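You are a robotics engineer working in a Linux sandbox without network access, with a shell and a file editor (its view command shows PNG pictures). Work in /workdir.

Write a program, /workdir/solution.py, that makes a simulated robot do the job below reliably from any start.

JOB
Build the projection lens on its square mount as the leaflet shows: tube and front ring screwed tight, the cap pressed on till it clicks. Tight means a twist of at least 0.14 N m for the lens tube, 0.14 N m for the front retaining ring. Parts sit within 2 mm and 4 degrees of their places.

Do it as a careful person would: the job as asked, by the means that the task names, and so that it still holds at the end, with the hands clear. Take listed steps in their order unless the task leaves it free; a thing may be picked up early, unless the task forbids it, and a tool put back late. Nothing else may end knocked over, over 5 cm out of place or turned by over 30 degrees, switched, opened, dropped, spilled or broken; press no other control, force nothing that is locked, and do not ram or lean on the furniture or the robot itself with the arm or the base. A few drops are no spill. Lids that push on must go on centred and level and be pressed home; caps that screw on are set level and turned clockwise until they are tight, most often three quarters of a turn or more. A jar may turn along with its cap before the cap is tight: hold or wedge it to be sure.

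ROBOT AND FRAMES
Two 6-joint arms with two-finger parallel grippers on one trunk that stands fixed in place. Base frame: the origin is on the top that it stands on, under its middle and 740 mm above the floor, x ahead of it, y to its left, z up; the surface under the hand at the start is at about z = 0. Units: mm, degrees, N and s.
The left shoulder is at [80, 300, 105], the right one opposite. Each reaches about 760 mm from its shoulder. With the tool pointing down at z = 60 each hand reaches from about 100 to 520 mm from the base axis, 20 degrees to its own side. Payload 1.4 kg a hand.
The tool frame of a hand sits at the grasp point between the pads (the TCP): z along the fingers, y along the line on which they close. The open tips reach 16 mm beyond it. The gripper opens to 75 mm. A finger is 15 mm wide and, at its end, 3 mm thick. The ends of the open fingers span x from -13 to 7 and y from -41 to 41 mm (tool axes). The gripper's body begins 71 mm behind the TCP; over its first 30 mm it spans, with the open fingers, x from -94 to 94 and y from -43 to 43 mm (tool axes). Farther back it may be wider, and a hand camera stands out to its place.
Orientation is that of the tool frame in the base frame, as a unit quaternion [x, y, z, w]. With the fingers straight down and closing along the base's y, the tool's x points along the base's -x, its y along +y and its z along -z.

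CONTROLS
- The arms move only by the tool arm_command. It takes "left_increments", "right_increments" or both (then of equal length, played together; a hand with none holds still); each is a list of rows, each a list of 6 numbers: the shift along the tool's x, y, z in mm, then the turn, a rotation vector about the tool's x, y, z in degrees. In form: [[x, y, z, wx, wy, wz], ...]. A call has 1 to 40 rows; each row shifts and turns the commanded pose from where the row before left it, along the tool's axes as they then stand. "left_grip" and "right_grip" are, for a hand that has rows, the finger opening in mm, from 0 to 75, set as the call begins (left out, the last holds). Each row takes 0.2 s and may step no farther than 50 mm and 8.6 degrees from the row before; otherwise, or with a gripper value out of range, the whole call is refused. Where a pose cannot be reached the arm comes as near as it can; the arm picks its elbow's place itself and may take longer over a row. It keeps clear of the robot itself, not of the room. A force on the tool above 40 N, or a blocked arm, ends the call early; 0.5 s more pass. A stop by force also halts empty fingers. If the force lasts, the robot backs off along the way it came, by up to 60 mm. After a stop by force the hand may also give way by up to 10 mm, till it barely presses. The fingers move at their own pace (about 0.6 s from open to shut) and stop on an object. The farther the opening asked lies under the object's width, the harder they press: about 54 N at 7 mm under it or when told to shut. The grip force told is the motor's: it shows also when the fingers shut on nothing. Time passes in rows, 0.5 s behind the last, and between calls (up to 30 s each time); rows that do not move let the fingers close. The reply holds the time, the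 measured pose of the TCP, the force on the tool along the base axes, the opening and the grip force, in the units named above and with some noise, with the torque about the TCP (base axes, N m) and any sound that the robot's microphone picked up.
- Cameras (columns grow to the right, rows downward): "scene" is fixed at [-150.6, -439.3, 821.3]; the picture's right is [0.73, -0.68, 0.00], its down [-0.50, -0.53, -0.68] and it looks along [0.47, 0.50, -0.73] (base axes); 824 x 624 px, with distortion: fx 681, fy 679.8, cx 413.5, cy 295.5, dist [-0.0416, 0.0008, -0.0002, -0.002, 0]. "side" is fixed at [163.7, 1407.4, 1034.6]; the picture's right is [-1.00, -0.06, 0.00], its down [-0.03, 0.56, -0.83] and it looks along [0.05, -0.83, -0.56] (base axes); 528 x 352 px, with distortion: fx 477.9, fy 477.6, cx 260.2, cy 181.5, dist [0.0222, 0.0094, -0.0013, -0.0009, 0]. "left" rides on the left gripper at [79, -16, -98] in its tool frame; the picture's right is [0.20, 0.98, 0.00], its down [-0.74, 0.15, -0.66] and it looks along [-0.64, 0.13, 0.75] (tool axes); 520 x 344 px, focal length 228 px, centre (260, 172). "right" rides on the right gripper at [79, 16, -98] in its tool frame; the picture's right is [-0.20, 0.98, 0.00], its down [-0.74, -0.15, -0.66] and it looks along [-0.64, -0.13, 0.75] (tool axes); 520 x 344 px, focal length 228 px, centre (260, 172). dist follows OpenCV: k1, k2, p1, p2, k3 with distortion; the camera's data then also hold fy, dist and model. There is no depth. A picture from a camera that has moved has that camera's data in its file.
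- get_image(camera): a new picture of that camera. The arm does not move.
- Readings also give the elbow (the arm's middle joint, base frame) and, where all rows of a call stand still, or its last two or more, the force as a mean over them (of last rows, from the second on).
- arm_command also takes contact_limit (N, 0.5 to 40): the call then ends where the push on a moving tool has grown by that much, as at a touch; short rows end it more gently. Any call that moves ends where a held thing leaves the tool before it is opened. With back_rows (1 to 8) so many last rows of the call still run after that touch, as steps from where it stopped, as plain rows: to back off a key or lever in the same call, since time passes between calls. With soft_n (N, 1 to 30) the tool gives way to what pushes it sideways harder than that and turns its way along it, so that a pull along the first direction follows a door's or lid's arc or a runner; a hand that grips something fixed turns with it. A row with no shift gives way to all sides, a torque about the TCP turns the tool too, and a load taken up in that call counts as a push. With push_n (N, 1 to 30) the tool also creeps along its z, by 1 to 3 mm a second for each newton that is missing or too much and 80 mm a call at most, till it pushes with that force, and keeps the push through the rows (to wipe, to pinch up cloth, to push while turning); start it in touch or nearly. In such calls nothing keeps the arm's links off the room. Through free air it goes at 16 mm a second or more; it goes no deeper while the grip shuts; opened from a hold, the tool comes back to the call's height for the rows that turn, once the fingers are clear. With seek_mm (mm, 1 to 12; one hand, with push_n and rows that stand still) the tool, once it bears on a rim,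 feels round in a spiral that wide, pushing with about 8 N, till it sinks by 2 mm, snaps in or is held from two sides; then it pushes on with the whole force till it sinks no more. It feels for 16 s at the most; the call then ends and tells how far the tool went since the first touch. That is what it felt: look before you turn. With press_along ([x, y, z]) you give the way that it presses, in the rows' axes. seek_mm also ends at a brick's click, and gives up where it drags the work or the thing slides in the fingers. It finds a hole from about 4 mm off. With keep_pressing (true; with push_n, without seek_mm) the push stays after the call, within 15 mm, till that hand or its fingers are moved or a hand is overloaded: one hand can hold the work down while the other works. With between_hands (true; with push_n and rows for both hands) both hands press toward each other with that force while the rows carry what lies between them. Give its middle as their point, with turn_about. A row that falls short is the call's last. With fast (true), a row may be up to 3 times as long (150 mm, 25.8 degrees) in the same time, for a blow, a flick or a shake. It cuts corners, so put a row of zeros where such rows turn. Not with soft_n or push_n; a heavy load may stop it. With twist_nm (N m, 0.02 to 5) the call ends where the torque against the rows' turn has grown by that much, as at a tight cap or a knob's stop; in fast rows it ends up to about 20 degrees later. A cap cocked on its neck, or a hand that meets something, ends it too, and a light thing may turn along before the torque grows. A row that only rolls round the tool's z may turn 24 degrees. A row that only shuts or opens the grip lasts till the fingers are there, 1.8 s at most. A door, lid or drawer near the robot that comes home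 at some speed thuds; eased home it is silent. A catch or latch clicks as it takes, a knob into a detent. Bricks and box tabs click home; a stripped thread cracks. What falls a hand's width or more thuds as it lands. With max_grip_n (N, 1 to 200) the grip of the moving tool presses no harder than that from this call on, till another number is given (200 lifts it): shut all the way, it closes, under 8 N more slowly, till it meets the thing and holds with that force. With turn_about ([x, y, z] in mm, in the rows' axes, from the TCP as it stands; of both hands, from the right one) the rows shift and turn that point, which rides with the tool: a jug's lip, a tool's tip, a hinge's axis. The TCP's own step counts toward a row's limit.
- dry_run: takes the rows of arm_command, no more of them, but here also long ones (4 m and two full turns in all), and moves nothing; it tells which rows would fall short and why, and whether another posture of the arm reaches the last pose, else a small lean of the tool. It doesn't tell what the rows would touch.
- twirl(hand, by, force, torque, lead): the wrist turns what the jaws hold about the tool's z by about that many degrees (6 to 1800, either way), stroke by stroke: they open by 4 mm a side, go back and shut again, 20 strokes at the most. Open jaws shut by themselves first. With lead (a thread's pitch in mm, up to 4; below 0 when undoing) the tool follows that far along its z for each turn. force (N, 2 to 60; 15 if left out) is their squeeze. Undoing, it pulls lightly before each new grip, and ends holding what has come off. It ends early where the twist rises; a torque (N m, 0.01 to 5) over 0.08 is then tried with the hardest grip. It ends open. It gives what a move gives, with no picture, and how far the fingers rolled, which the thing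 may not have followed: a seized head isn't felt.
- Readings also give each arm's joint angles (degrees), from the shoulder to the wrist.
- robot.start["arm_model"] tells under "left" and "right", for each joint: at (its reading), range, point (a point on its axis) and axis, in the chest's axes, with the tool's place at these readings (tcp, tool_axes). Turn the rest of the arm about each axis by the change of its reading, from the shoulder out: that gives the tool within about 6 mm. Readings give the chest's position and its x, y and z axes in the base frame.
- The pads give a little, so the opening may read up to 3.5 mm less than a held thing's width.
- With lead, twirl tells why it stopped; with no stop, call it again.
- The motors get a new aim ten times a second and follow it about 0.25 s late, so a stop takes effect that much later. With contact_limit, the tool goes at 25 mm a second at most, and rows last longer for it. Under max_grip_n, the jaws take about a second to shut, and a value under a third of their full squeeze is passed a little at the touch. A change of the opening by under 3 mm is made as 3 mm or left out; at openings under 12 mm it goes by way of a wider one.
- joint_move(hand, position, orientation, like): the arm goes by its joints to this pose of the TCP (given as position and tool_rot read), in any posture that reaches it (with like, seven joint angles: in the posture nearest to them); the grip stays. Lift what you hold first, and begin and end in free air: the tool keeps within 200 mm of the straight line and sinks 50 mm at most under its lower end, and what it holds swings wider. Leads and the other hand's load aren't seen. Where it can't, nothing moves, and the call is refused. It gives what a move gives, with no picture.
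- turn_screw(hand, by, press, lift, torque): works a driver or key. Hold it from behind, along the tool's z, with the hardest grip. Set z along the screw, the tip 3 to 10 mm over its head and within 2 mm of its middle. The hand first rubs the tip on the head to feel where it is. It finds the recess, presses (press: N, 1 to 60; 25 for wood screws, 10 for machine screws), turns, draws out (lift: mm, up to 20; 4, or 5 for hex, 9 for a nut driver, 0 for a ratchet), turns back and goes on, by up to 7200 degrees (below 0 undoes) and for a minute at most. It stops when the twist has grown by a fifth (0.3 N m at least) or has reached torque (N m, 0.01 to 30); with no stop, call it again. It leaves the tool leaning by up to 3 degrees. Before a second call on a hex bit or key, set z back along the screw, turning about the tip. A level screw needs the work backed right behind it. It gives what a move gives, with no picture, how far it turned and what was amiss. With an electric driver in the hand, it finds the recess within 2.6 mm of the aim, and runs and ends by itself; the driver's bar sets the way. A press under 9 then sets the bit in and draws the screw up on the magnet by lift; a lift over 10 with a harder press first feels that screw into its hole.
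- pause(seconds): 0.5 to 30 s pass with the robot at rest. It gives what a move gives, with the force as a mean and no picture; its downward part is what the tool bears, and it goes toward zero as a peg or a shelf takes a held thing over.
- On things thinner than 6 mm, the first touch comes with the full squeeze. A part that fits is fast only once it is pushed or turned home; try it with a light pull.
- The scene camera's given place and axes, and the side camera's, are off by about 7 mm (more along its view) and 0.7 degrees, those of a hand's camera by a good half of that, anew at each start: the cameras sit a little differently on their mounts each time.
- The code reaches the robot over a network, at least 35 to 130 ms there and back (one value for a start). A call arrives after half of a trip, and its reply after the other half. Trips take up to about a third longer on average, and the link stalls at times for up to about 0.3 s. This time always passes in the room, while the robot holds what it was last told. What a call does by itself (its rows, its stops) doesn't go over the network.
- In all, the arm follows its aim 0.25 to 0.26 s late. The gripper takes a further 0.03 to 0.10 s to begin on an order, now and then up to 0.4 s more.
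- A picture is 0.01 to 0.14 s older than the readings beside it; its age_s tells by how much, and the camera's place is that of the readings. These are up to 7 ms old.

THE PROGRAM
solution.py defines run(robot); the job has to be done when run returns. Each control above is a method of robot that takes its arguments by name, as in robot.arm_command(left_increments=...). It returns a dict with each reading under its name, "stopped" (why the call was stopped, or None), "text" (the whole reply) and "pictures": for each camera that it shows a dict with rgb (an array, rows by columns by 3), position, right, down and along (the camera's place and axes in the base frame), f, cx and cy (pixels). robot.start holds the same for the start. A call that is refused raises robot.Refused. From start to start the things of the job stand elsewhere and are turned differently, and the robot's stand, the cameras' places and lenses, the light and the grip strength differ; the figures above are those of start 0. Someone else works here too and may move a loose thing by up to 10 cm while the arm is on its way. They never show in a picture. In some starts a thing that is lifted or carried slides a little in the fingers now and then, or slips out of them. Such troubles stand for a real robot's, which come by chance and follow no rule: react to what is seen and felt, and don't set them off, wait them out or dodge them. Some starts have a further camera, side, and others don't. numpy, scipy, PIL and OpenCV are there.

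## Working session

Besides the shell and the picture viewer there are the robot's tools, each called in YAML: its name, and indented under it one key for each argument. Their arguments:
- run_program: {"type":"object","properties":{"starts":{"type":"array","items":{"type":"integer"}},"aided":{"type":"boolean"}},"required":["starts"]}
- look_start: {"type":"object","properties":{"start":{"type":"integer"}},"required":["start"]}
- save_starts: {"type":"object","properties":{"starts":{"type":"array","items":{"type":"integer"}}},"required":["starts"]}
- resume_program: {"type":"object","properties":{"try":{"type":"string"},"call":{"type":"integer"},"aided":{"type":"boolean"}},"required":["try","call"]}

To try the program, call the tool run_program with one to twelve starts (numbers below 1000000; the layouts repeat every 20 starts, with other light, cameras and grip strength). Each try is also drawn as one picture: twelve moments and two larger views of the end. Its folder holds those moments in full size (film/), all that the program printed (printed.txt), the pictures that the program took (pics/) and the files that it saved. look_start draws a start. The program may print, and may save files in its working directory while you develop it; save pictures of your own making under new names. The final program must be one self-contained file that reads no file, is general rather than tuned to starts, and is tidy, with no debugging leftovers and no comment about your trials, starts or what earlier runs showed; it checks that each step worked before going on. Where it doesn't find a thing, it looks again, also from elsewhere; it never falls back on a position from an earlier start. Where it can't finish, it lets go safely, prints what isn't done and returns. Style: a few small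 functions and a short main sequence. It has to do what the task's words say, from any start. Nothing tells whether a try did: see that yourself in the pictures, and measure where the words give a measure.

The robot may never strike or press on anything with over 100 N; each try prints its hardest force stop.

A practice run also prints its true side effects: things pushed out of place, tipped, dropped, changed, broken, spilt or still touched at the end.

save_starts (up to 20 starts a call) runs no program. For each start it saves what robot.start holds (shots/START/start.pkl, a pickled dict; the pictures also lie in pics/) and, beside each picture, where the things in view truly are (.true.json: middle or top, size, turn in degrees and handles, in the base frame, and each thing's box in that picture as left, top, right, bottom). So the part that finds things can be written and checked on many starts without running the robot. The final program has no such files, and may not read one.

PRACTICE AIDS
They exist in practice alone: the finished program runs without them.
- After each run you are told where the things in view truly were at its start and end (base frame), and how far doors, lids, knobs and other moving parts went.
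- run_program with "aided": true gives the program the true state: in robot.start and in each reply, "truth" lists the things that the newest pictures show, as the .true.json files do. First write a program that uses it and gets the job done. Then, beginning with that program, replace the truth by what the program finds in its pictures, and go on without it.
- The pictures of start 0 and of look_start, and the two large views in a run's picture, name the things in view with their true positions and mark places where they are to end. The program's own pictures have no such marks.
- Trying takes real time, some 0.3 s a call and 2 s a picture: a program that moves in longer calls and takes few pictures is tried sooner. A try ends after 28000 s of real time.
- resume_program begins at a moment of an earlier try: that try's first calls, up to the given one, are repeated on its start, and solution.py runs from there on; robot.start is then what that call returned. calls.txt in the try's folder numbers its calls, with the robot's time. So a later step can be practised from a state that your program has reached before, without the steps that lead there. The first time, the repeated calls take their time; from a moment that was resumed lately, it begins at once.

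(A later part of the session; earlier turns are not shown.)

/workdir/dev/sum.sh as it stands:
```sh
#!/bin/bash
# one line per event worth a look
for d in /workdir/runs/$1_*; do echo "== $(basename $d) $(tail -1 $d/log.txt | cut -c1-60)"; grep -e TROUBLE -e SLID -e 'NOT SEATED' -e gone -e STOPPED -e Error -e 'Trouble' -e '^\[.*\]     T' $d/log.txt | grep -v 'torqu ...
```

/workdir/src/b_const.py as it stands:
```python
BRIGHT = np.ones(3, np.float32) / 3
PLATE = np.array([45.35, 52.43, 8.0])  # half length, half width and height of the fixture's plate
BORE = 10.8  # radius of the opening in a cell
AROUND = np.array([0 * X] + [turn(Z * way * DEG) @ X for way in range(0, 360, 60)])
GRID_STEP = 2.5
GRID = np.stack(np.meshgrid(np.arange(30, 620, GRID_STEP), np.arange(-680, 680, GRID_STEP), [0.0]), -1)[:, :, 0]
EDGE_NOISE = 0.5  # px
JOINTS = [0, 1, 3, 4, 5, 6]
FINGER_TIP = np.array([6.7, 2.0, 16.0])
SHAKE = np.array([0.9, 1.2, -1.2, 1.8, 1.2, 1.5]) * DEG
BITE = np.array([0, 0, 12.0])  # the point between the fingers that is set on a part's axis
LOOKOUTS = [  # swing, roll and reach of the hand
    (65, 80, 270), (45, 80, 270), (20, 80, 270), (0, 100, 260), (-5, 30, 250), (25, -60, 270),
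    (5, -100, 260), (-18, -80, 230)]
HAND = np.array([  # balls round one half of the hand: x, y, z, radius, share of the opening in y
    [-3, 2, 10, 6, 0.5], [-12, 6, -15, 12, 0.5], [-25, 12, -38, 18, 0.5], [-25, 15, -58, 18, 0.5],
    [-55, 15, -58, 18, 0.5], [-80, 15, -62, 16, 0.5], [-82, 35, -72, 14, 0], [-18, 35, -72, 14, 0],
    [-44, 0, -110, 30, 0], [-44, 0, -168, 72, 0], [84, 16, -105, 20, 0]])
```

run_program:
  starts: [1,8,9,10,11,12,14,15,16,17,18,19]
  aided: true

```text
start 1: the program ran to its end; ended at 2218 s after 1094 calls; force stops 0; side effects: none; picture: runs/028_start1/film.png
truly, at the start (base frame, mm): blue lens cell middle [230.0, 81.0, 8.0], turned 81.0 degrees; spacer ring middle [414.0, -169.0, 8.0], turned -96.0 degrees; gold lens cell middle [167.0, -119.0, 9.0], turned -109.0 degrees; aperture stop middle [360.0, -36.0, 7.0], turned -2.0 degrees; red lens cell middle [201.0, -10.0, 7.0], turned 163.0 degrees; ribbed grip ring middle [393.0, 352.0, 13.0], turned 40.0 degrees; lens tube middle [238.0, -203.0, 23.0], turned -105.0 degrees; front retaining ring middle [251.0, -101.0, 10.0], turned -61.0 degrees; orange dust cap middle [293.0, 165.0, 6.0], turned -110.0 degrees; dust blower middle [665.0, -310.0, 66.0], turned -90.0 degrees; square lens mount middle [330.0, 40.0, 16.0], turned -90.0 degrees; sealed lens paper pack middle [660.0, 430.0, 23.0], turned -85.0 degrees; lens leaflet middle [610.0, 59.0, 133.0], turned -88.0 degrees
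truly, at the end (base frame, mm): blue lens cell middle [330.0, 40.0, 27.0], turned 87.0 degrees; spacer ring middle [330.0, 40.0, 38.0], turned -107.0 degrees; gold lens cell middle [330.0, 40.0, 50.0], turned -81.0 degrees; aperture stop middle [330.0, 40.0, 61.0], turned 34.0 degrees; red lens cell middle [330.0, 40.0, 71.0], turned -169.0 degrees; ribbed grip ring middle [329.0, 40.0, 42.0], turned -58.0 degrees; lens tube middle [330.0, 40.0, 47.0], turned -77.0 degrees; front retaining ring middle [251.0, -101.0, 10.0], turned -61.0 degrees; orange dust cap middle [293.0, 165.0, 6.0], turned -110.0 degrees; square lens mount middle [330.0, 40.0, 16.0], turned -91.0 degrees; lens leaflet middle [610.0, 59.0, 133.0], turned -88.0 degrees; sealed lens paper pack middle [660.0, 430.0, 23.0], turned -85.0 degrees
EXC

start 8: the program ran to its end; ended at 1057 s after 518 calls; force stops 0; side effects: none; picture: runs/028_start8/film.png
truly, at the start (base frame, mm): blue lens cell middle [266.0, -51.0, 8.0], turned 168.0 degrees; spacer ring middle [394.0, -34.0, 8.0], turned -64.0 degrees; gold lens cell middle [149.0, 10.0, 9.0], turned 34.0 degrees; aperture stop middle [209.0, 10.0, 7.0], turned -94.0 degrees; red lens cell middle [451.0, -122.0, 7.0], turned 16.0 degrees; ribbed grip ring middle [378.0, 354.0, 13.0], turned -59.0 degrees; lens tube middle [221.0, -169.0, 23.0], turned 149.0 degrees; front retaining ring middle [306.0, -138.0, 10.0], turned -92.0 degrees; orange dust cap middle [279.0, 192.0, 6.0], turned 139.0 degrees; dust blower middle [665.0, -310.0, 66.0], turned -90.0 degrees; square lens mount middle [330.0, 40.0, 16.0], turned -90.0 degrees; sealed lens paper pack middle [660.0, 430.0, 23.0], turned -85.0 degrees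; lens leaflet middle [623.0, 48.0, 133.0], turned -96.0 degrees
truly, at the end (base frame, mm): blue lens cell middle [330.0, 40.0, 27.0], turned -176.0 degrees; spacer ring middle [330.0, 40.0, 38.0], turned -31.0 degrees; gold lens cell middle [330.0, 40.0, 50.0], turned 51.0 degrees; aperture stop middle [330.0, 40.0, 61.0], turned -72.0 degrees; red lens cell middle [330.0, 40.0, 71.0], turned 82.0 degrees; ribbed grip ring middle [330.0, 40.0, 42.0], turned -120.0 degrees; lens tube middle [330.0, 40.0, 47.0], turned 20.0 degrees; front retaining ring middle [330.0, 40.0, 82.0], turned 121.0 degrees; orange dust cap middle [330.0, 40.0, 91.0], turned 167.0 degrees; square lens mount middle [330.0, 40.0, 16.0], turned -90.0 degrees; dust blower middle [665.0, -310.0, 66.0], turned -90.0 degrees; sealed lens paper pack middle [660.0, 430.0, 23.0], turned -85.0 degrees

start 9: the program ran to its end; ended at 1168 s after 602 calls; force stops 0; side effects: none; picture: runs/028_start9/film.png
truly, at the start (base frame, mm): blue lens cell middle [255.0, 182.0, 8.0], turned 90.0 degrees; spacer ring middle [392.0, -170.0, 8.0], turned -33.0 degrees; gold lens cell middle [365.0, -41.0, 9.0], turned 35.0 degrees; aperture stop middle [456.0, -31.0, 7.0], turned -40.0 degrees; red lens cell middle [184.0, 135.0, 7.0], turned -23.0 degrees; ribbed grip ring middle [368.0, 380.0, 13.0], turned 2.0 degrees; lens tube middle [352.0, -251.0, 23.0], turned 47.0 degrees; front retaining ring middle [253.0, -65.0, 10.0], turned -76.0 degrees; orange dust cap middle [447.0, 216.0, 6.0], turned -58.0 degrees; dust blower middle [665.0, -310.0, 66.0], turned -90.0 degrees; square lens mount middle [330.0, 40.0, 16.0], turned -90.0 degrees; sealed lens paper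 pack middle [660.0, 430.0, 23.0], turned -85.0 degrees; lens leaflet middle [615.0, -25.0, 133.0], turned -91.0 degrees
truly, at the end (base frame, mm): spacer ring middle [330.0, 40.0, 38.0], turned -31.0 degrees; gold lens cell middle [330.0, 40.0, 50.0], turned 83.0 degrees; aperture stop middle [330.0, 40.0, 61.0], turned 59.0 degrees; red lens cell middle [330.0, 41.0, 71.0], turned -15.0 degrees; ribbed grip ring middle [330.0, 40.0, 42.0], turned -59.0 degrees; lens tube middle [330.0, 40.0, 47.0], turned -10.0 degrees; front retaining ring middle [330.0, 40.0, 82.0], turned -56.0 degrees; orange dust cap middle [330.0, 40.0, 91.0], turned 16.0 degrees; square lens mount middle [330.0, 40.0, 16.0], turned -91.0 degrees; sealed lens paper pack middle [660.0, 430.0, 23.0], turned -85.0 degrees; dust blower middle [665.0, -310.0, 66.0], turned -90.0 degrees

start 10: the program ran to its end; ended at 1266 s after 649 calls; force stops 0; side effects: none; picture: runs/028_start10/film.png
truly, at the start (base frame, mm): blue lens cell middle [273.0, 131.0, 8.0], turned -140.0 degrees; spacer ring middle [306.0, -184.0, 8.0], turned -89.0 degrees; gold lens cell middle [460.0, 313.0, 9.0], turned -176.0 degrees; aperture stop middle [401.0, 103.0, 7.0], turned -87.0 degrees; red lens cell middle [255.0, 61.0, 7.0], turned -110.0 degrees; ribbed grip ring middle [247.0, 343.0, 13.0], turned -102.0 degrees; lens tube middle [371.0, -305.0, 23.0], turned 77.0 degrees; front retaining ring middle [230.0, -89.0, 10.0], turned -60.0 degrees; orange dust cap middle [385.0, 238.0, 6.0], turned -150.0 degrees; dust blower middle [665.0, -310.0, 66.0], turned -90.0 degrees; square lens mount middle [330.0, 40.0, 16.0], turned -90.0 degrees; lens leaflet middle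 [604.0, 80.0, 133.0], turned -90.0 degrees; sealed lens paper pack middle [660.0, 430.0, 23.0], turned -85.0 degrees
truly, at the end (base frame, mm): spacer ring middle [330.0, 40.0, 38.0], turned -31.0 degrees; gold lens cell middle [330.0, 40.0, 50.0], turned 32.0 degrees; aperture stop middle [330.0, 40.0, 61.0], turned -135.0 degrees; red lens cell middle [330.0, 41.0, 71.0], turned -8.0 degrees; ribbed grip ring middle [329.0, 40.0, 42.0], turned -158.0 degrees; lens tube middle [330.0, 40.0, 47.0], turned -48.0 degrees; front retaining ring middle [330.0, 40.0, 82.0], turned -34.0 degrees; orange dust cap middle [330.0, 40.0, 91.0], turned 177.0 degrees; square lens mount middle [330.0, 40.0, 16.0], turned -91.0 degrees; sealed lens paper pack middle [660.0, 430.0, 23.0], turned -85.0 degrees; dust blower middle [665.0, -310.0, 66.0], turned -90.0 degrees; lens leaflet middle [604.0, 80.0, 133.0], turned -90.0 degrees

start 11: the program ran to its end; ended at 1007 s after 512 calls; force stops 0; side effects: none; picture: runs/028_start11/film.png
truly, at the start (base frame, mm): blue lens cell middle [251.0, 78.0, 8.0], turned -58.0 degrees; spacer ring middle [348.0, -69.0, 8.0], turned 176.0 degrees; gold lens cell middle [332.0, 299.0, 9.0], turned 177.0 degrees; aperture stop middle [411.0, 112.0, 7.0], turned -136.0 degrees; red lens cell middle [234.0, -78.0, 7.0], turned -11.0 degrees; ribbed grip ring middle [403.0, 360.0, 13.0], turned -140.0 degrees; lens tube middle [348.0, -260.0, 32.0], turned -81.0 degrees; front retaining ring middle [239.0, -160.0, 10.0], turned -39.0 degrees; orange dust cap middle [352.0, 219.0, 6.0], turned -58.0 degrees; dust blower middle [665.0, -310.0, 66.0], turned -90.0 degrees; square lens mount middle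 [330.0, 40.0, 16.0], turned -90.0 degrees; sealed lens paper pack middle [660.0, 430.0, 23.0], turned -85.0 degrees; lens leaflet middle [626.0, 69.0, 133.0], turned -86.0 degrees
truly, at the end (base frame, mm): blue lens cell middle [330.0, 40.0, 27.0], turned -66.0 degrees; spacer ring middle [330.0, 40.0, 38.0], turned -171.0 degrees; gold lens cell middle [330.0, 40.0, 50.0], turned 138.0 degrees; red lens cell middle [330.0, 40.0, 71.0], turned 10.0 degrees; ribbed grip ring middle [330.0, 40.0, 42.0], turned 167.0 degrees; lens tube middle [330.0, 40.0, 47.0], turned 5.0 degrees; front retaining ring middle [330.0, 40.0, 82.0], turned -13.0 degrees; orange dust cap middle [330.0, 40.0, 91.0], turned 4.0 degrees; square lens mount middle [330.0, 40.0, 16.0], turned -91.0 degrees; dust blower middle [665.0, -310.0, 66.0], turned -90.0 degrees; sealed lens paper pack middle [660.0, 430.0, 23.0], turned -85.0 degrees

start 12: the program ran to its end; ended at 1194 s after 564 calls; force stops 0; side effects: none; picture: runs/028_start12/film.png
truly, at the start (base frame, mm): blue lens cell middle [237.0, 160.0, 8.0], turned 81.0 degrees; spacer ring middle [347.0, -118.0, 8.0], turned -80.0 degrees; gold lens cell middle [162.0, -23.0, 9.0], turned 131.0 degrees; aperture stop middle [447.0, 120.0, 7.0], turned 81.0 degrees; red lens cell middle [383.0, 19.0, 7.0], turned 153.0 degrees; ribbed grip ring middle [382.0, 375.0, 13.0], turned -117.0 degrees; lens tube middle [444.0, -159.0, 32.0], turned -101.0 degrees; front retaining ring middle [265.0, -42.0, 10.0], turned -87.0 degrees; orange dust cap middle [374.0, 234.0, 6.0], turned -133.0 degrees; square lens mount middle [330.0, 140.0, 16.0], turned -90.0 degrees; lens leaflet middle [608.0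, 121.0, 133.0], turned -85.0 degrees; dust blower middle [665.0, -210.0, 66.0], turned -90.0 degrees; sealed lens paper pack middle [660.0, 530.0, 23.0], turned -85.0 degrees
truly, at the end (base frame, mm): blue lens cell middle [330.0, 140.0, 27.0], turned 89.0 degrees; spacer ring middle [330.0, 140.0, 38.0], turned -160.0 degrees; gold lens cell middle [330.0, 140.0, 50.0], turned 170.0 degrees; aperture stop middle [330.0, 140.0, 61.0], turned 159.0 degrees; red lens cell middle [330.0, 140.0, 71.0], turned -178.0 degrees; ribbed grip ring middle [330.0, 140.0, 42.0], turned -153.0 degrees; lens tube middle [330.0, 140.0, 47.0], turned 4.0 degrees; front retaining ring middle [265.0, -42.0, 10.0], turned -87.0 degrees; orange dust cap middle [374.0, 234.0, 6.0], turned -133.0 degrees; square lens mount middle [330.0, 140.0, 16.0], turned -90.0 degrees
EXC

start 14: the program ran to its end; ended at 1126 s after 581 calls; force stops 0; side effects: none; picture: runs/028_start14/film.png
truly, at the start (base frame, mm): blue lens cell middle [293.0, 391.0, 8.0], turned 57.0 degrees; spacer ring middle [438.0, -88.0, 8.0], turned -124.0 degrees; gold lens cell middle [346.0, 135.0, 9.0], turned 55.0 degrees; aperture stop middle [160.0, 96.0, 7.0], turned 15.0 degrees; red lens cell middle [451.0, 76.0, 7.0], turned -3.0 degrees; ribbed grip ring middle [218.0, 280.0, 13.0], turned -146.0 degrees; lens tube middle [364.0, -346.0, 23.0], turned 74.0 degrees; front retaining ring middle [324.0, -134.0, 10.0], turned -80.0 degrees; orange dust cap middle [406.0, 241.0, 6.0], turned -82.0 degrees; dust blower middle [665.0, -310.0, 66.0], turned -90.0 degrees; square lens mount middle [330.0, 40.0, 16.0], turned -90.0 degrees; sealed lens paper pack middle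 [660.0, 430.0, 23.0], turned -85.0 degrees; lens leaflet middle [604.0, 57.0, 133.0], turned -87.0 degrees
truly, at the end (base frame, mm): blue lens cell middle [330.0, 40.0, 27.0], turned -7.0 degrees; spacer ring middle [330.0, 40.0, 38.0], turned -41.0 degrees; gold lens cell middle [331.0, 40.0, 50.0], turned 98.0 degrees; aperture stop middle [330.0, 40.0, 61.0], turned 26.0 degrees; red lens cell middle [330.0, 40.0, 71.0], turned 72.0 degrees; ribbed grip ring middle [330.0, 40.0, 42.0], turned -105.0 degrees; lens tube middle [330.0, 40.0, 47.0], turned -101.0 degrees; front retaining ring middle [330.0, 40.0, 82.0], turned 51.0 degrees; orange dust cap middle [330.0, 40.0, 91.0], turned -27.0 degrees; square lens mount middle [330.0, 40.0, 16.0], turned -91.0 degrees; dust blower middle [665.0, -310.0, 66.0], turned -90.0 degrees; sealed lens paper pack middle [660.0, 430.0, 23.0], turned -85.0 degrees

start 15: the program ran to its end; ended at 1455 s after 732 calls; force stops 0; side effects: none; picture: runs/028_start15/film.png
truly, at the start (base frame, mm): blue lens cell middle [260.0, 103.0, 8.0], turned -29.0 degrees; spacer ring middle [398.0, -182.0, 8.0], turned -89.0 degrees; gold lens cell middle [395.0, -89.0, 9.0], turned 95.0 degrees; aperture stop middle [396.0, -29.0, 7.0], turned -116.0 degrees; red lens cell middle [152.0, 98.0, 7.0], turned -25.0 degrees; ribbed grip ring middle [268.0, 287.0, 13.0], turned -95.0 degrees; lens tube middle [415.0, -279.0, 23.0], turned -162.0 degrees; front retaining ring middle [194.0, -79.0, 10.0], turned -86.0 degrees; orange dust cap middle [343.0, 198.0, 6.0], turned -122.0 degrees; dust blower middle [665.0, -310.0, 66.0], turned -90.0 degrees; square lens mount middle [330.0, 40.0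, 16.0], turned -90.0 degrees; sealed lens paper pack middle [660.0, 430.0, 23.0], turned -85.0 degrees; lens leaflet middle [618.0, 6.0, 133.0], turned -92.0 degrees
truly, at the end (base frame, mm): blue lens cell middle [330.0, 40.0, 27.0], turned -27.0 degrees; spacer ring middle [330.0, 40.0, 38.0], turned -91.0 degrees; gold lens cell middle [330.0, 40.0, 50.0], turned -108.0 degrees; aperture stop middle [330.0, 41.0, 61.0], turned -85.0 degrees; red lens cell middle [330.0, 40.0, 71.0], turned -2.0 degrees; ribbed grip ring middle [330.0, 41.0, 42.0], turned 168.0 degrees; lens tube middle [330.0, 40.0, 47.0], turned 146.0 degrees; front retaining ring middle [191.0, -86.0, 10.0], turned -85.0 degrees; orange dust cap middle [343.0, 198.0, 6.0], turned -122.0 degrees; square lens mount middle [330.0, 40.0, 16.0], turned -91.0 degrees; dust blower middle [665.0, -310.0, 66.0], turned -90.0 degrees; lens leaflet middle [618.0, 6.0, 133.0], turned -92.0 degrees
EXC

start 16: the program ran to its end; ended at 1086 s after 531 calls; force stops 0; side effects: none; picture: runs/028_start16/film.png
truly, at the start (base frame, mm): blue lens cell middle [124.0, -99.0, 8.0], turned -20.0 degrees; spacer ring middle [272.0, -165.0, 8.0], turned -88.0 degrees; gold lens cell middle [224.0, 345.0, 9.0], turned -94.0 degrees; aperture stop middle [332.0, -453.0, 7.0], turned -50.0 degrees; red lens cell middle [225.0, 127.0, 7.0], turned 85.0 degrees; ribbed grip ring middle [182.0, 213.0, 13.0], turned -54.0 degrees; lens tube middle [254.0, -338.0, 23.0], turned 82.0 degrees; front retaining ring middle [164.0, -218.0, 10.0], turned -127.0 degrees; orange dust cap middle [348.0, 6.0, 6.0], turned -132.0 degrees; sealed lens paper pack middle [560.0, 330.0,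 23.0], turned -85.0 degrees; lens leaflet middle [525.0, -148.0, 133.0], turned -96.0 degrees; square lens mount middle [230.0, -60.0, 16.0], turned -90.0 degrees
truly, at the end (base frame, mm): blue lens cell middle [230.0, -60.0, 27.0], turned -36.0 degrees; spacer ring middle [230.0, -60.0, 38.0], turned -51.0 degrees; gold lens cell middle [230.0, -61.0, 50.0], turned 161.0 degrees; aperture stop middle [230.0, -60.0, 61.0], turned 123.0 degrees; red lens cell middle [230.0, -60.0, 71.0], turned 100.0 degrees; ribbed grip ring middle [230.0, -61.0, 42.0], turned -26.0 degrees; lens tube middle [230.0, -60.0, 47.0], turned -140.0 degrees; front retaining ring middle [230.0, -60.0, 82.0], turned -79.0 degrees; orange dust cap middle [230.0, -60.0, 91.0], turned 176.0 degrees; square lens mount middle [230.0, -60.0, 16.0], turned -91.0 degrees; sealed lens paper pack middle [560.0, 330.0, 23.0], turned -85.0 degrees; lens leaflet middle [525.0, -148.0, 133.0], turned -96.0 degrees; dust blower middle [565.0, -410.0, 66.0], turned -90.0 degrees

start 17: the program ran to its end; ended at 980 s after 474 calls; force stops 1, the hardest at 40 N; side effects: none; picture: runs/028_start17/film.png
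truly, at the start (base frame, mm): blue lens cell middle [246.0, 170.0, 8.0], turned -28.0 degrees; spacer ring middle [421.0, -179.0, 8.0], turned -57.0 degrees; gold lens cell middle [315.0, 38.0, 9.0], turned 138.0 degrees; aperture stop middle [375.0, -389.0, 7.0], turned -120.0 degrees; red lens cell middle [159.0, -25.0, 7.0], turned 87.0 degrees; ribbed grip ring middle [379.0, 308.0, 13.0], turned -105.0 degrees; lens tube middle [236.0, -268.0, 32.0], turned -91.0 degrees; front retaining ring middle [306.0, -136.0, 10.0], turned -115.0 degrees; orange dust cap middle [416.0, 70.0, 6.0], turned 99.0 degrees; square lens mount middle [330.0, -60.0, 16.0], turned -90.0 degrees; sealed lens paper pack middle [660.0, 330.0, 23.0], turned -85.0 degrees; dust blower middle [665.0, -410.0, 66.0], turned -90.0 degrees; lens leaflet middle [611.0, -47.0, 133.0], turned -96.0 degrees
truly, at the end (base frame, mm): blue lens cell middle [330.0, -60.0, 27.0], turned 48.0 degrees; gold lens cell middle [330.0, -60.0, 50.0], turned 121.0 degrees; aperture stop middle [330.0, -60.0, 61.0], turned -67.0 degrees; red lens cell middle [330.0, -60.0, 71.0], turned 57.0 degrees; ribbed grip ring middle [214.0, 29.0, 13.0], turned -176.0 degrees; lens tube middle [330.0, -60.0, 47.0], turned -10.0 degrees; front retaining ring middle [330.0, -60.0, 82.0], turned -1.0 degrees; orange dust cap middle [330.0, -60.0, 91.0], turned -70.0 degrees; square lens mount middle [330.0, -60.0, 16.0], turned -90.0 degrees; dust blower middle [665.0, -410.0, 66.0], turned -90.0 degrees; sealed lens paper pack middle [660.0, 330.0, 23.0], turned -85.0 degrees

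start 18: the program ran to its end; ended at 1213 s after 579 calls; force stops 0; side effects: none; picture: runs/028_start18/film.png
truly, at the start (base frame, mm): blue lens cell middle [162.0, 196.0, 8.0], turned 110.0 degrees; spacer ring middle [321.0, -101.0, 8.0], turned 172.0 degrees; gold lens cell middle [250.0, 66.0, 9.0], turned -160.0 degrees; aperture stop middle [294.0, -218.0, 7.0], turned -152.0 degrees; red lens cell middle [345.0, 1.0, 7.0], turned -93.0 degrees; ribbed grip ring middle [352.0, 368.0, 13.0], turned 141.0 degrees; lens tube middle [320.0, -301.0, 23.0], turned -106.0 degrees; front retaining ring middle [212.0, -99.0, 10.0], turned -126.0 degrees; orange dust cap middle [257.0, 217.0, 6.0], turned 59.0 degrees; dust blower middle [615.0, -360.0, 66.0], turned -90.0 degrees; sealed lens paper pack middle [610.0, 380.0, 23.0], turned -85.0 degrees; lens leaflet middle [561.0, -11.0, 133.0], turned -80.0 degrees; square lens mount middle [280.0, -10.0, 16.0], turned -90.0 degrees
truly, at the end (base frame, mm): blue lens cell middle [279.0, -10.0, 27.0], turned 179.0 degrees; spacer ring middle [279.0, -10.0, 38.0], turned -174.0 degrees; aperture stop middle [279.0, -10.0, 61.0], turned -154.0 degrees; red lens cell middle [279.0, -10.0, 71.0], turned -128.0 degrees; ribbed grip ring middle [280.0, -10.0, 42.0], turned -67.0 degrees; lens tube middle [280.0, -10.0, 47.0], turned 8.0 degrees; front retaining ring middle [280.0, -10.0, 82.0], turned -130.0 degrees; orange dust cap middle [280.0, -10.0, 91.0], turned 24.0 degrees; dust blower middle [615.0, -360.0, 66.0], turned -90.0 degrees; square lens mount middle [280.0, -10.0, 16.0], turned -91.0 degrees; sealed lens paper pack middle [610.0, 380.0, 23.0], turned -85.0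 degrees; lens leaflet middle [561.0, -11.0, 133.0], turned -80.0 degrees

start 19: the program ran to its end; ended at 900 s after 458 calls; force stops 0; side effects: none; picture: runs/028_start19/film.png
truly, at the start (base frame, mm): blue lens cell middle [145.0, -182.0, 8.0], turned -10.0 degrees; spacer ring middle [265.0, -262.0, 8.0], turned -128.0 degrees; gold lens cell middle [92.0, 60.0, 9.0], turned 138.0 degrees; aperture stop middle [366.0, -131.0, 7.0], turned -108.0 degrees; red lens cell middle [338.0, -284.0, 7.0], turned 95.0 degrees; ribbed grip ring middle [233.0, 95.0, 13.0], turned 168.0 degrees; lens tube middle [293.0, -460.0, 32.0], turned -115.0 degrees; front retaining ring middle [183.0, -243.0, 10.0], turned -92.0 degrees; orange dust cap middle [394.0, -43.0, 6.0], turned 48.0 degrees; square lens mount middle [280.0, -160.0, 16.0], turned -90.0 degrees; lens leaflet middle [573.0, -158.0, 133.0], turned -95.0 degrees; sealed lens paper pack middle [610.0, 230.0, 23.0], turned -85.0 degrees; dust blower middle [615.0, -510.0, 66.0], turned -90.0 degrees; rework bin middle [610.0, 620.0, 38.0], turned -90.0 degrees
truly, at the end (base frame, mm): blue lens cell middle [280.0, -160.0, 27.0], turned -28.0 degrees; spacer ring middle [280.0, -160.0, 38.0], turned -106.0 degrees; gold lens cell middle [280.0, -160.0, 50.0], turned 74.0 degrees; aperture stop middle [280.0, -160.0, 61.0], turned 166.0 degrees; red lens cell middle [280.0, -160.0, 71.0], turned 127.0 degrees; ribbed grip ring middle [280.0, -160.0, 42.0], turned 148.0 degrees; lens tube middle [280.0, -160.0, 47.0], turned -50.0 degrees; front retaining ring middle [280.0, -160.0, 82.0], turned -39.0 degrees; orange dust cap middle [280.0, -160.0, 91.0], turned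 -32.0 degrees; square lens mount middle [280.0, -160.0, 16.0], turned -91.0 degrees; lens leaflet middle [573.0, -158.0, 133.0], turned -95.0 degrees; sealed lens paper pack middle [610.0, 230.0, 23.0], turned -85.0 degrees; dust blower middle [615.0, -510.0, 66.0], turned -90.0 degrees
```

```bash
cd /workdir; dev/sum.sh 028 | head -90
```

```text
== 028_start1 [1094 p348 2218s] END
[404 p67 786s]   gone T[ -79. -141.    0.] 0 -61.0
[431 p78 844s]   gone T[ -79. -141.    0.] 0 -61.0
[458 p89 901s]   gone T[ -79. -141.    0.] 0 -61.0
[485 p100 958s]   gone T[ -79. -141.    0.] 0 -61.0
[485 p100 958s] TROUBLE the front retaining ring was not found within reach
[486 p101 958s]     T[ -79. -141.    0.] 0 -61.0
[491 p102 970s]   NOT SEATED front retaining ring 0.41 [ 1.53 -1.19 76.41] 16.78
[524 p116 1030s]   gone T[ -79. -141.    0.] 0 -61.0
[551 p127 1088s]   gone T[ -79. -141.    0.] 0 -61.0
[578 p138 1145s]   gone T[ -79. -141.    0.] 0 -61.0
[605 p149 1203s]   gone T[ -79. -141.    0.] 0 -61.0
[605 p149 1203s] TROUBLE the front retaining ring was not found within reach
[606 p150 1203s]     T[ -79. -141.    0.] 0 -61.0
[611 p151 1214s]   NOT SEATED front retaining ring 0.4 [ 1.31 -1.73 76.64] 17.01
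[638 p162 1272s]   gone T[ -79. -141.    0.] 0 -61.0
[665 p173 1330s]   gone T[ -79. -141.    0.] 0 -61.0
[698 p187 1390s]   gone T[ -79. -141.    0.] 0 -61.0
[725 p198 1448s]   gone T[ -79. -141.    0.] 0 -61.0
[725 p198 1448s] TROUBLE the front retaining ring was not found within reach
[726 p199 1448s]     T[ -79. -141.    0.] 0 -61.0
[731 p200 1459s]   NOT SEATED front retaining ring 0.42 [-6.28 -0.63 84.52] 13.93
[758 p211 1517s]   gone T[ -79. -141.    0.] 0 -61.0
[785 p222 1574s]   gone T[ -79. -141.    0.] 0 -61.0
[812 p233 1632s]   gone T[ -79. -141.    0.] 0 -61.0
[839 p244 1689s]   gone T[ -79. -141.    0.] 0 -61.0
[839 p244 1689s] TROUBLE the front retaining ring was not found within reach
[840 p245 1689s]     T[ -79. -141.    0.] 0 -61.0
[845 p246 1700s]   NOT SEATED front retaining ring 0.39 [-4.49 -0.73 76.69] 12.69
[872 p257 1758s]   gone T[ -79. -141.    0.] 0 -61.0
[899 p268 1815s]   gone T[ -79. -141.    0.] 0 -61.0
[926 p279 1873s]   gone T[ -79. -141.    0.] 0 -61.0
[953 p290 1930s]   gone T[ -79. -141.    0.] 0 -61.0
[953 p290 1930s] TROUBLE the front retaining ring was not found within reach
[954 p291 1930s]     T[ -79. -141.    0.] 0 -61.0
[959 p292 1941s]   NOT SEATED front retaining ring 0.36 [ 5.3   2.88 84.57] 21.88
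[986 p303 1999s]   gone T[ -79. -141.    0.] 0 -61.0
[1013 p314 2057s]   gone T[ -79. -141.    0.] 0 -61.0
[1040 p325 2114s]   gone T[ -79. -141.    0.] 0 -61.0
[1067 p336 2171s]   gone T[ -79. -141.    0.] 0 -61.0
[1067 p336 2171s] TROUBLE the front retaining ring was not found within reach
[1068 p337 2171s]     T[ -79. -141.    0.] 0 -61.0
[1073 p338 2183s]   NOT SEATED front retaining ring 0.44 [-3.8   2.37 76.6 ] 18.56
    raise Trouble(f"the {bench.loose[0].name} could not be put on")
core.Trouble: the front retaining ring could not be put on
== 028_start10 [649 p107 1266s] END
[277 p55 457s] STOPPED stopped in row 6 (right hand): the held thing left the tool; the commanded pose is now the measured one
[277 p55 457s] TROUBLE stopped in row 6 (right hand): the held thing left the tool; the commanded pose is now the measured one
[278 p56 457s]     T[  45.  -343.    -8.5] 94 56.0
[283 p57 468s]   NOT SEATED lens tube 0.42 [ 6.07 -3.85 20.7 ] 15.44
[476 p82 866s]   gone T[-100. -129.    0.] 0 -60.0
[483 p84 884s]   gone T[-100. -129.    0.] 0 -60.0
[490 p86 902s]   gone T[-100. -129.    0.] 0 -60.0
[497 p88 920s]   gone T[-100. -129.    0.] 0 -60.0
[497 p88 920s] TROUBLE the front retaining ring was not found within reach
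[498 p89 920s]     T[-100. -129.    0.] 0 -60.0
[503 p90 931s]   NOT SEATED front retaining ring 0.41 [-11.59   0.81  75.89] 28.55
[510 p92 950s]   gone T[-100. -129.    0.] 0 -60.0
[517 p94 969s]   gone T[-100. -129.    0.] 0 -60.0
[535 p97 1007s]   SLID 0.5
== 028_start11 [512 p76 1007s] END
[107 p35 210s]   SLID 0.44
== 028_start12 [564 p120 1194s] END
[79 p24 156s] TROUBLE the fingers did not close on the spacer ring
[80 p25 156s]     T[  17. -258.    0.] 0 -80.0
[85 p26 166s]   NOT SEATED spacer ring 0.54 [-4.71  0.78 35.75] 9.21
[376 p61 744s]   gone T[ -65. -182.    0.] 0 -87.0
[382 p63 758s]   gone T[ -65. -182.    0.] 0 -87.0
[389 p65 776s]   gone T[ -65. -182.    0.] 0 -87.0
[396 p67 795s]   gone T[ -65. -182.    0.] 0 -87.0
[396 p67 795s] TROUBLE the front retaining ring was not found within reach
[397 p68 795s]     T[ -65. -182.    0.] 0 -87.0
[402 p69 804s]   NOT SEATED front retaining ring 0.41 [ 0.88 -2.44 76.75] 17.37
[408 p71 821s]   gone T[ -65. -182.    0.] 0 -87.0
[415 p73 839s]   gone T[ -65. -182.    0.] 0 -87.0
[422 p75 858s]   gone T[ -65. -182.    0.] 0 -87.0
[429 p77 876s]   gone T[ -65. -182.    0.] 0 -87.0
[429 p77 876s] TROUBLE the front retaining ring was not found within reach
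[430 p78 876s]     T[ -65. -182.    0.] 0 -87.0
[435 p79 886s]   NOT SEATED front retaining ring 0.4 [-2.95  1.8  76.44] 11.18
[441 p81 902s]   gone T[ -65. -182.    0.] 0 -87.0
[447 p83 916s]   gone T[ -65. -182.    0.] 0 -87.0
[454 p85 934s]   gone T[ -65. -182.    0.] 0 -87.0
[460 p87 948s]   gone T[ -65. -182.    0.] 0 -87.0
[460 p87 948s] TROUBLE the front retaining ring was not found within reach
[461 p88 948s]     T[ -65. -182.    0.] 0 -87.0
[466 p89 957s]   NOT SEATED front retaining ring 0.38 [ 0.62  0.68 92.69] 11.41
[472 p91 974s]   gone T[ -65. -182.    0.] 0 -87.0
[479 p93 992s]   gone T[ -65. -182.    0.] 0 -87.0
[486 p95 1010s]   gone T[ -65. -182.    0.] 0 -87.0
```

```bash
cd /workdir && wc -l src/*.py dev/* && cat src/a_base.py src/b_const.py src/c_view.py
```

```text
     63 src/a_base.py
     20 src/b_const.py
    152 src/c_view.py
    231 src/d_arm.py
    139 src/e_parts.py
     54 src/f_find.py
    178 src/g_bench.py
    200 src/h_moves.py
    225 src/i_build.py
      0 dev/__pycache__
     49 dev/base0.py
     47 dev/cal1.py
     50 dev/cal2.py
     38 dev/cal3.py
      9 dev/ed.py
     49 dev/harness.py
     30 dev/kin.py
     11 dev/mont.py
     41 dev/offl.py
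     29 dev/plan20.py
      8 dev/runner.py
     20 dev/seats.py
      3 dev/sum.sh
     35 dev/tips.py
     46 dev/vis0.py
   1727 totalwc: dev/__pycache__: Is a directory
```

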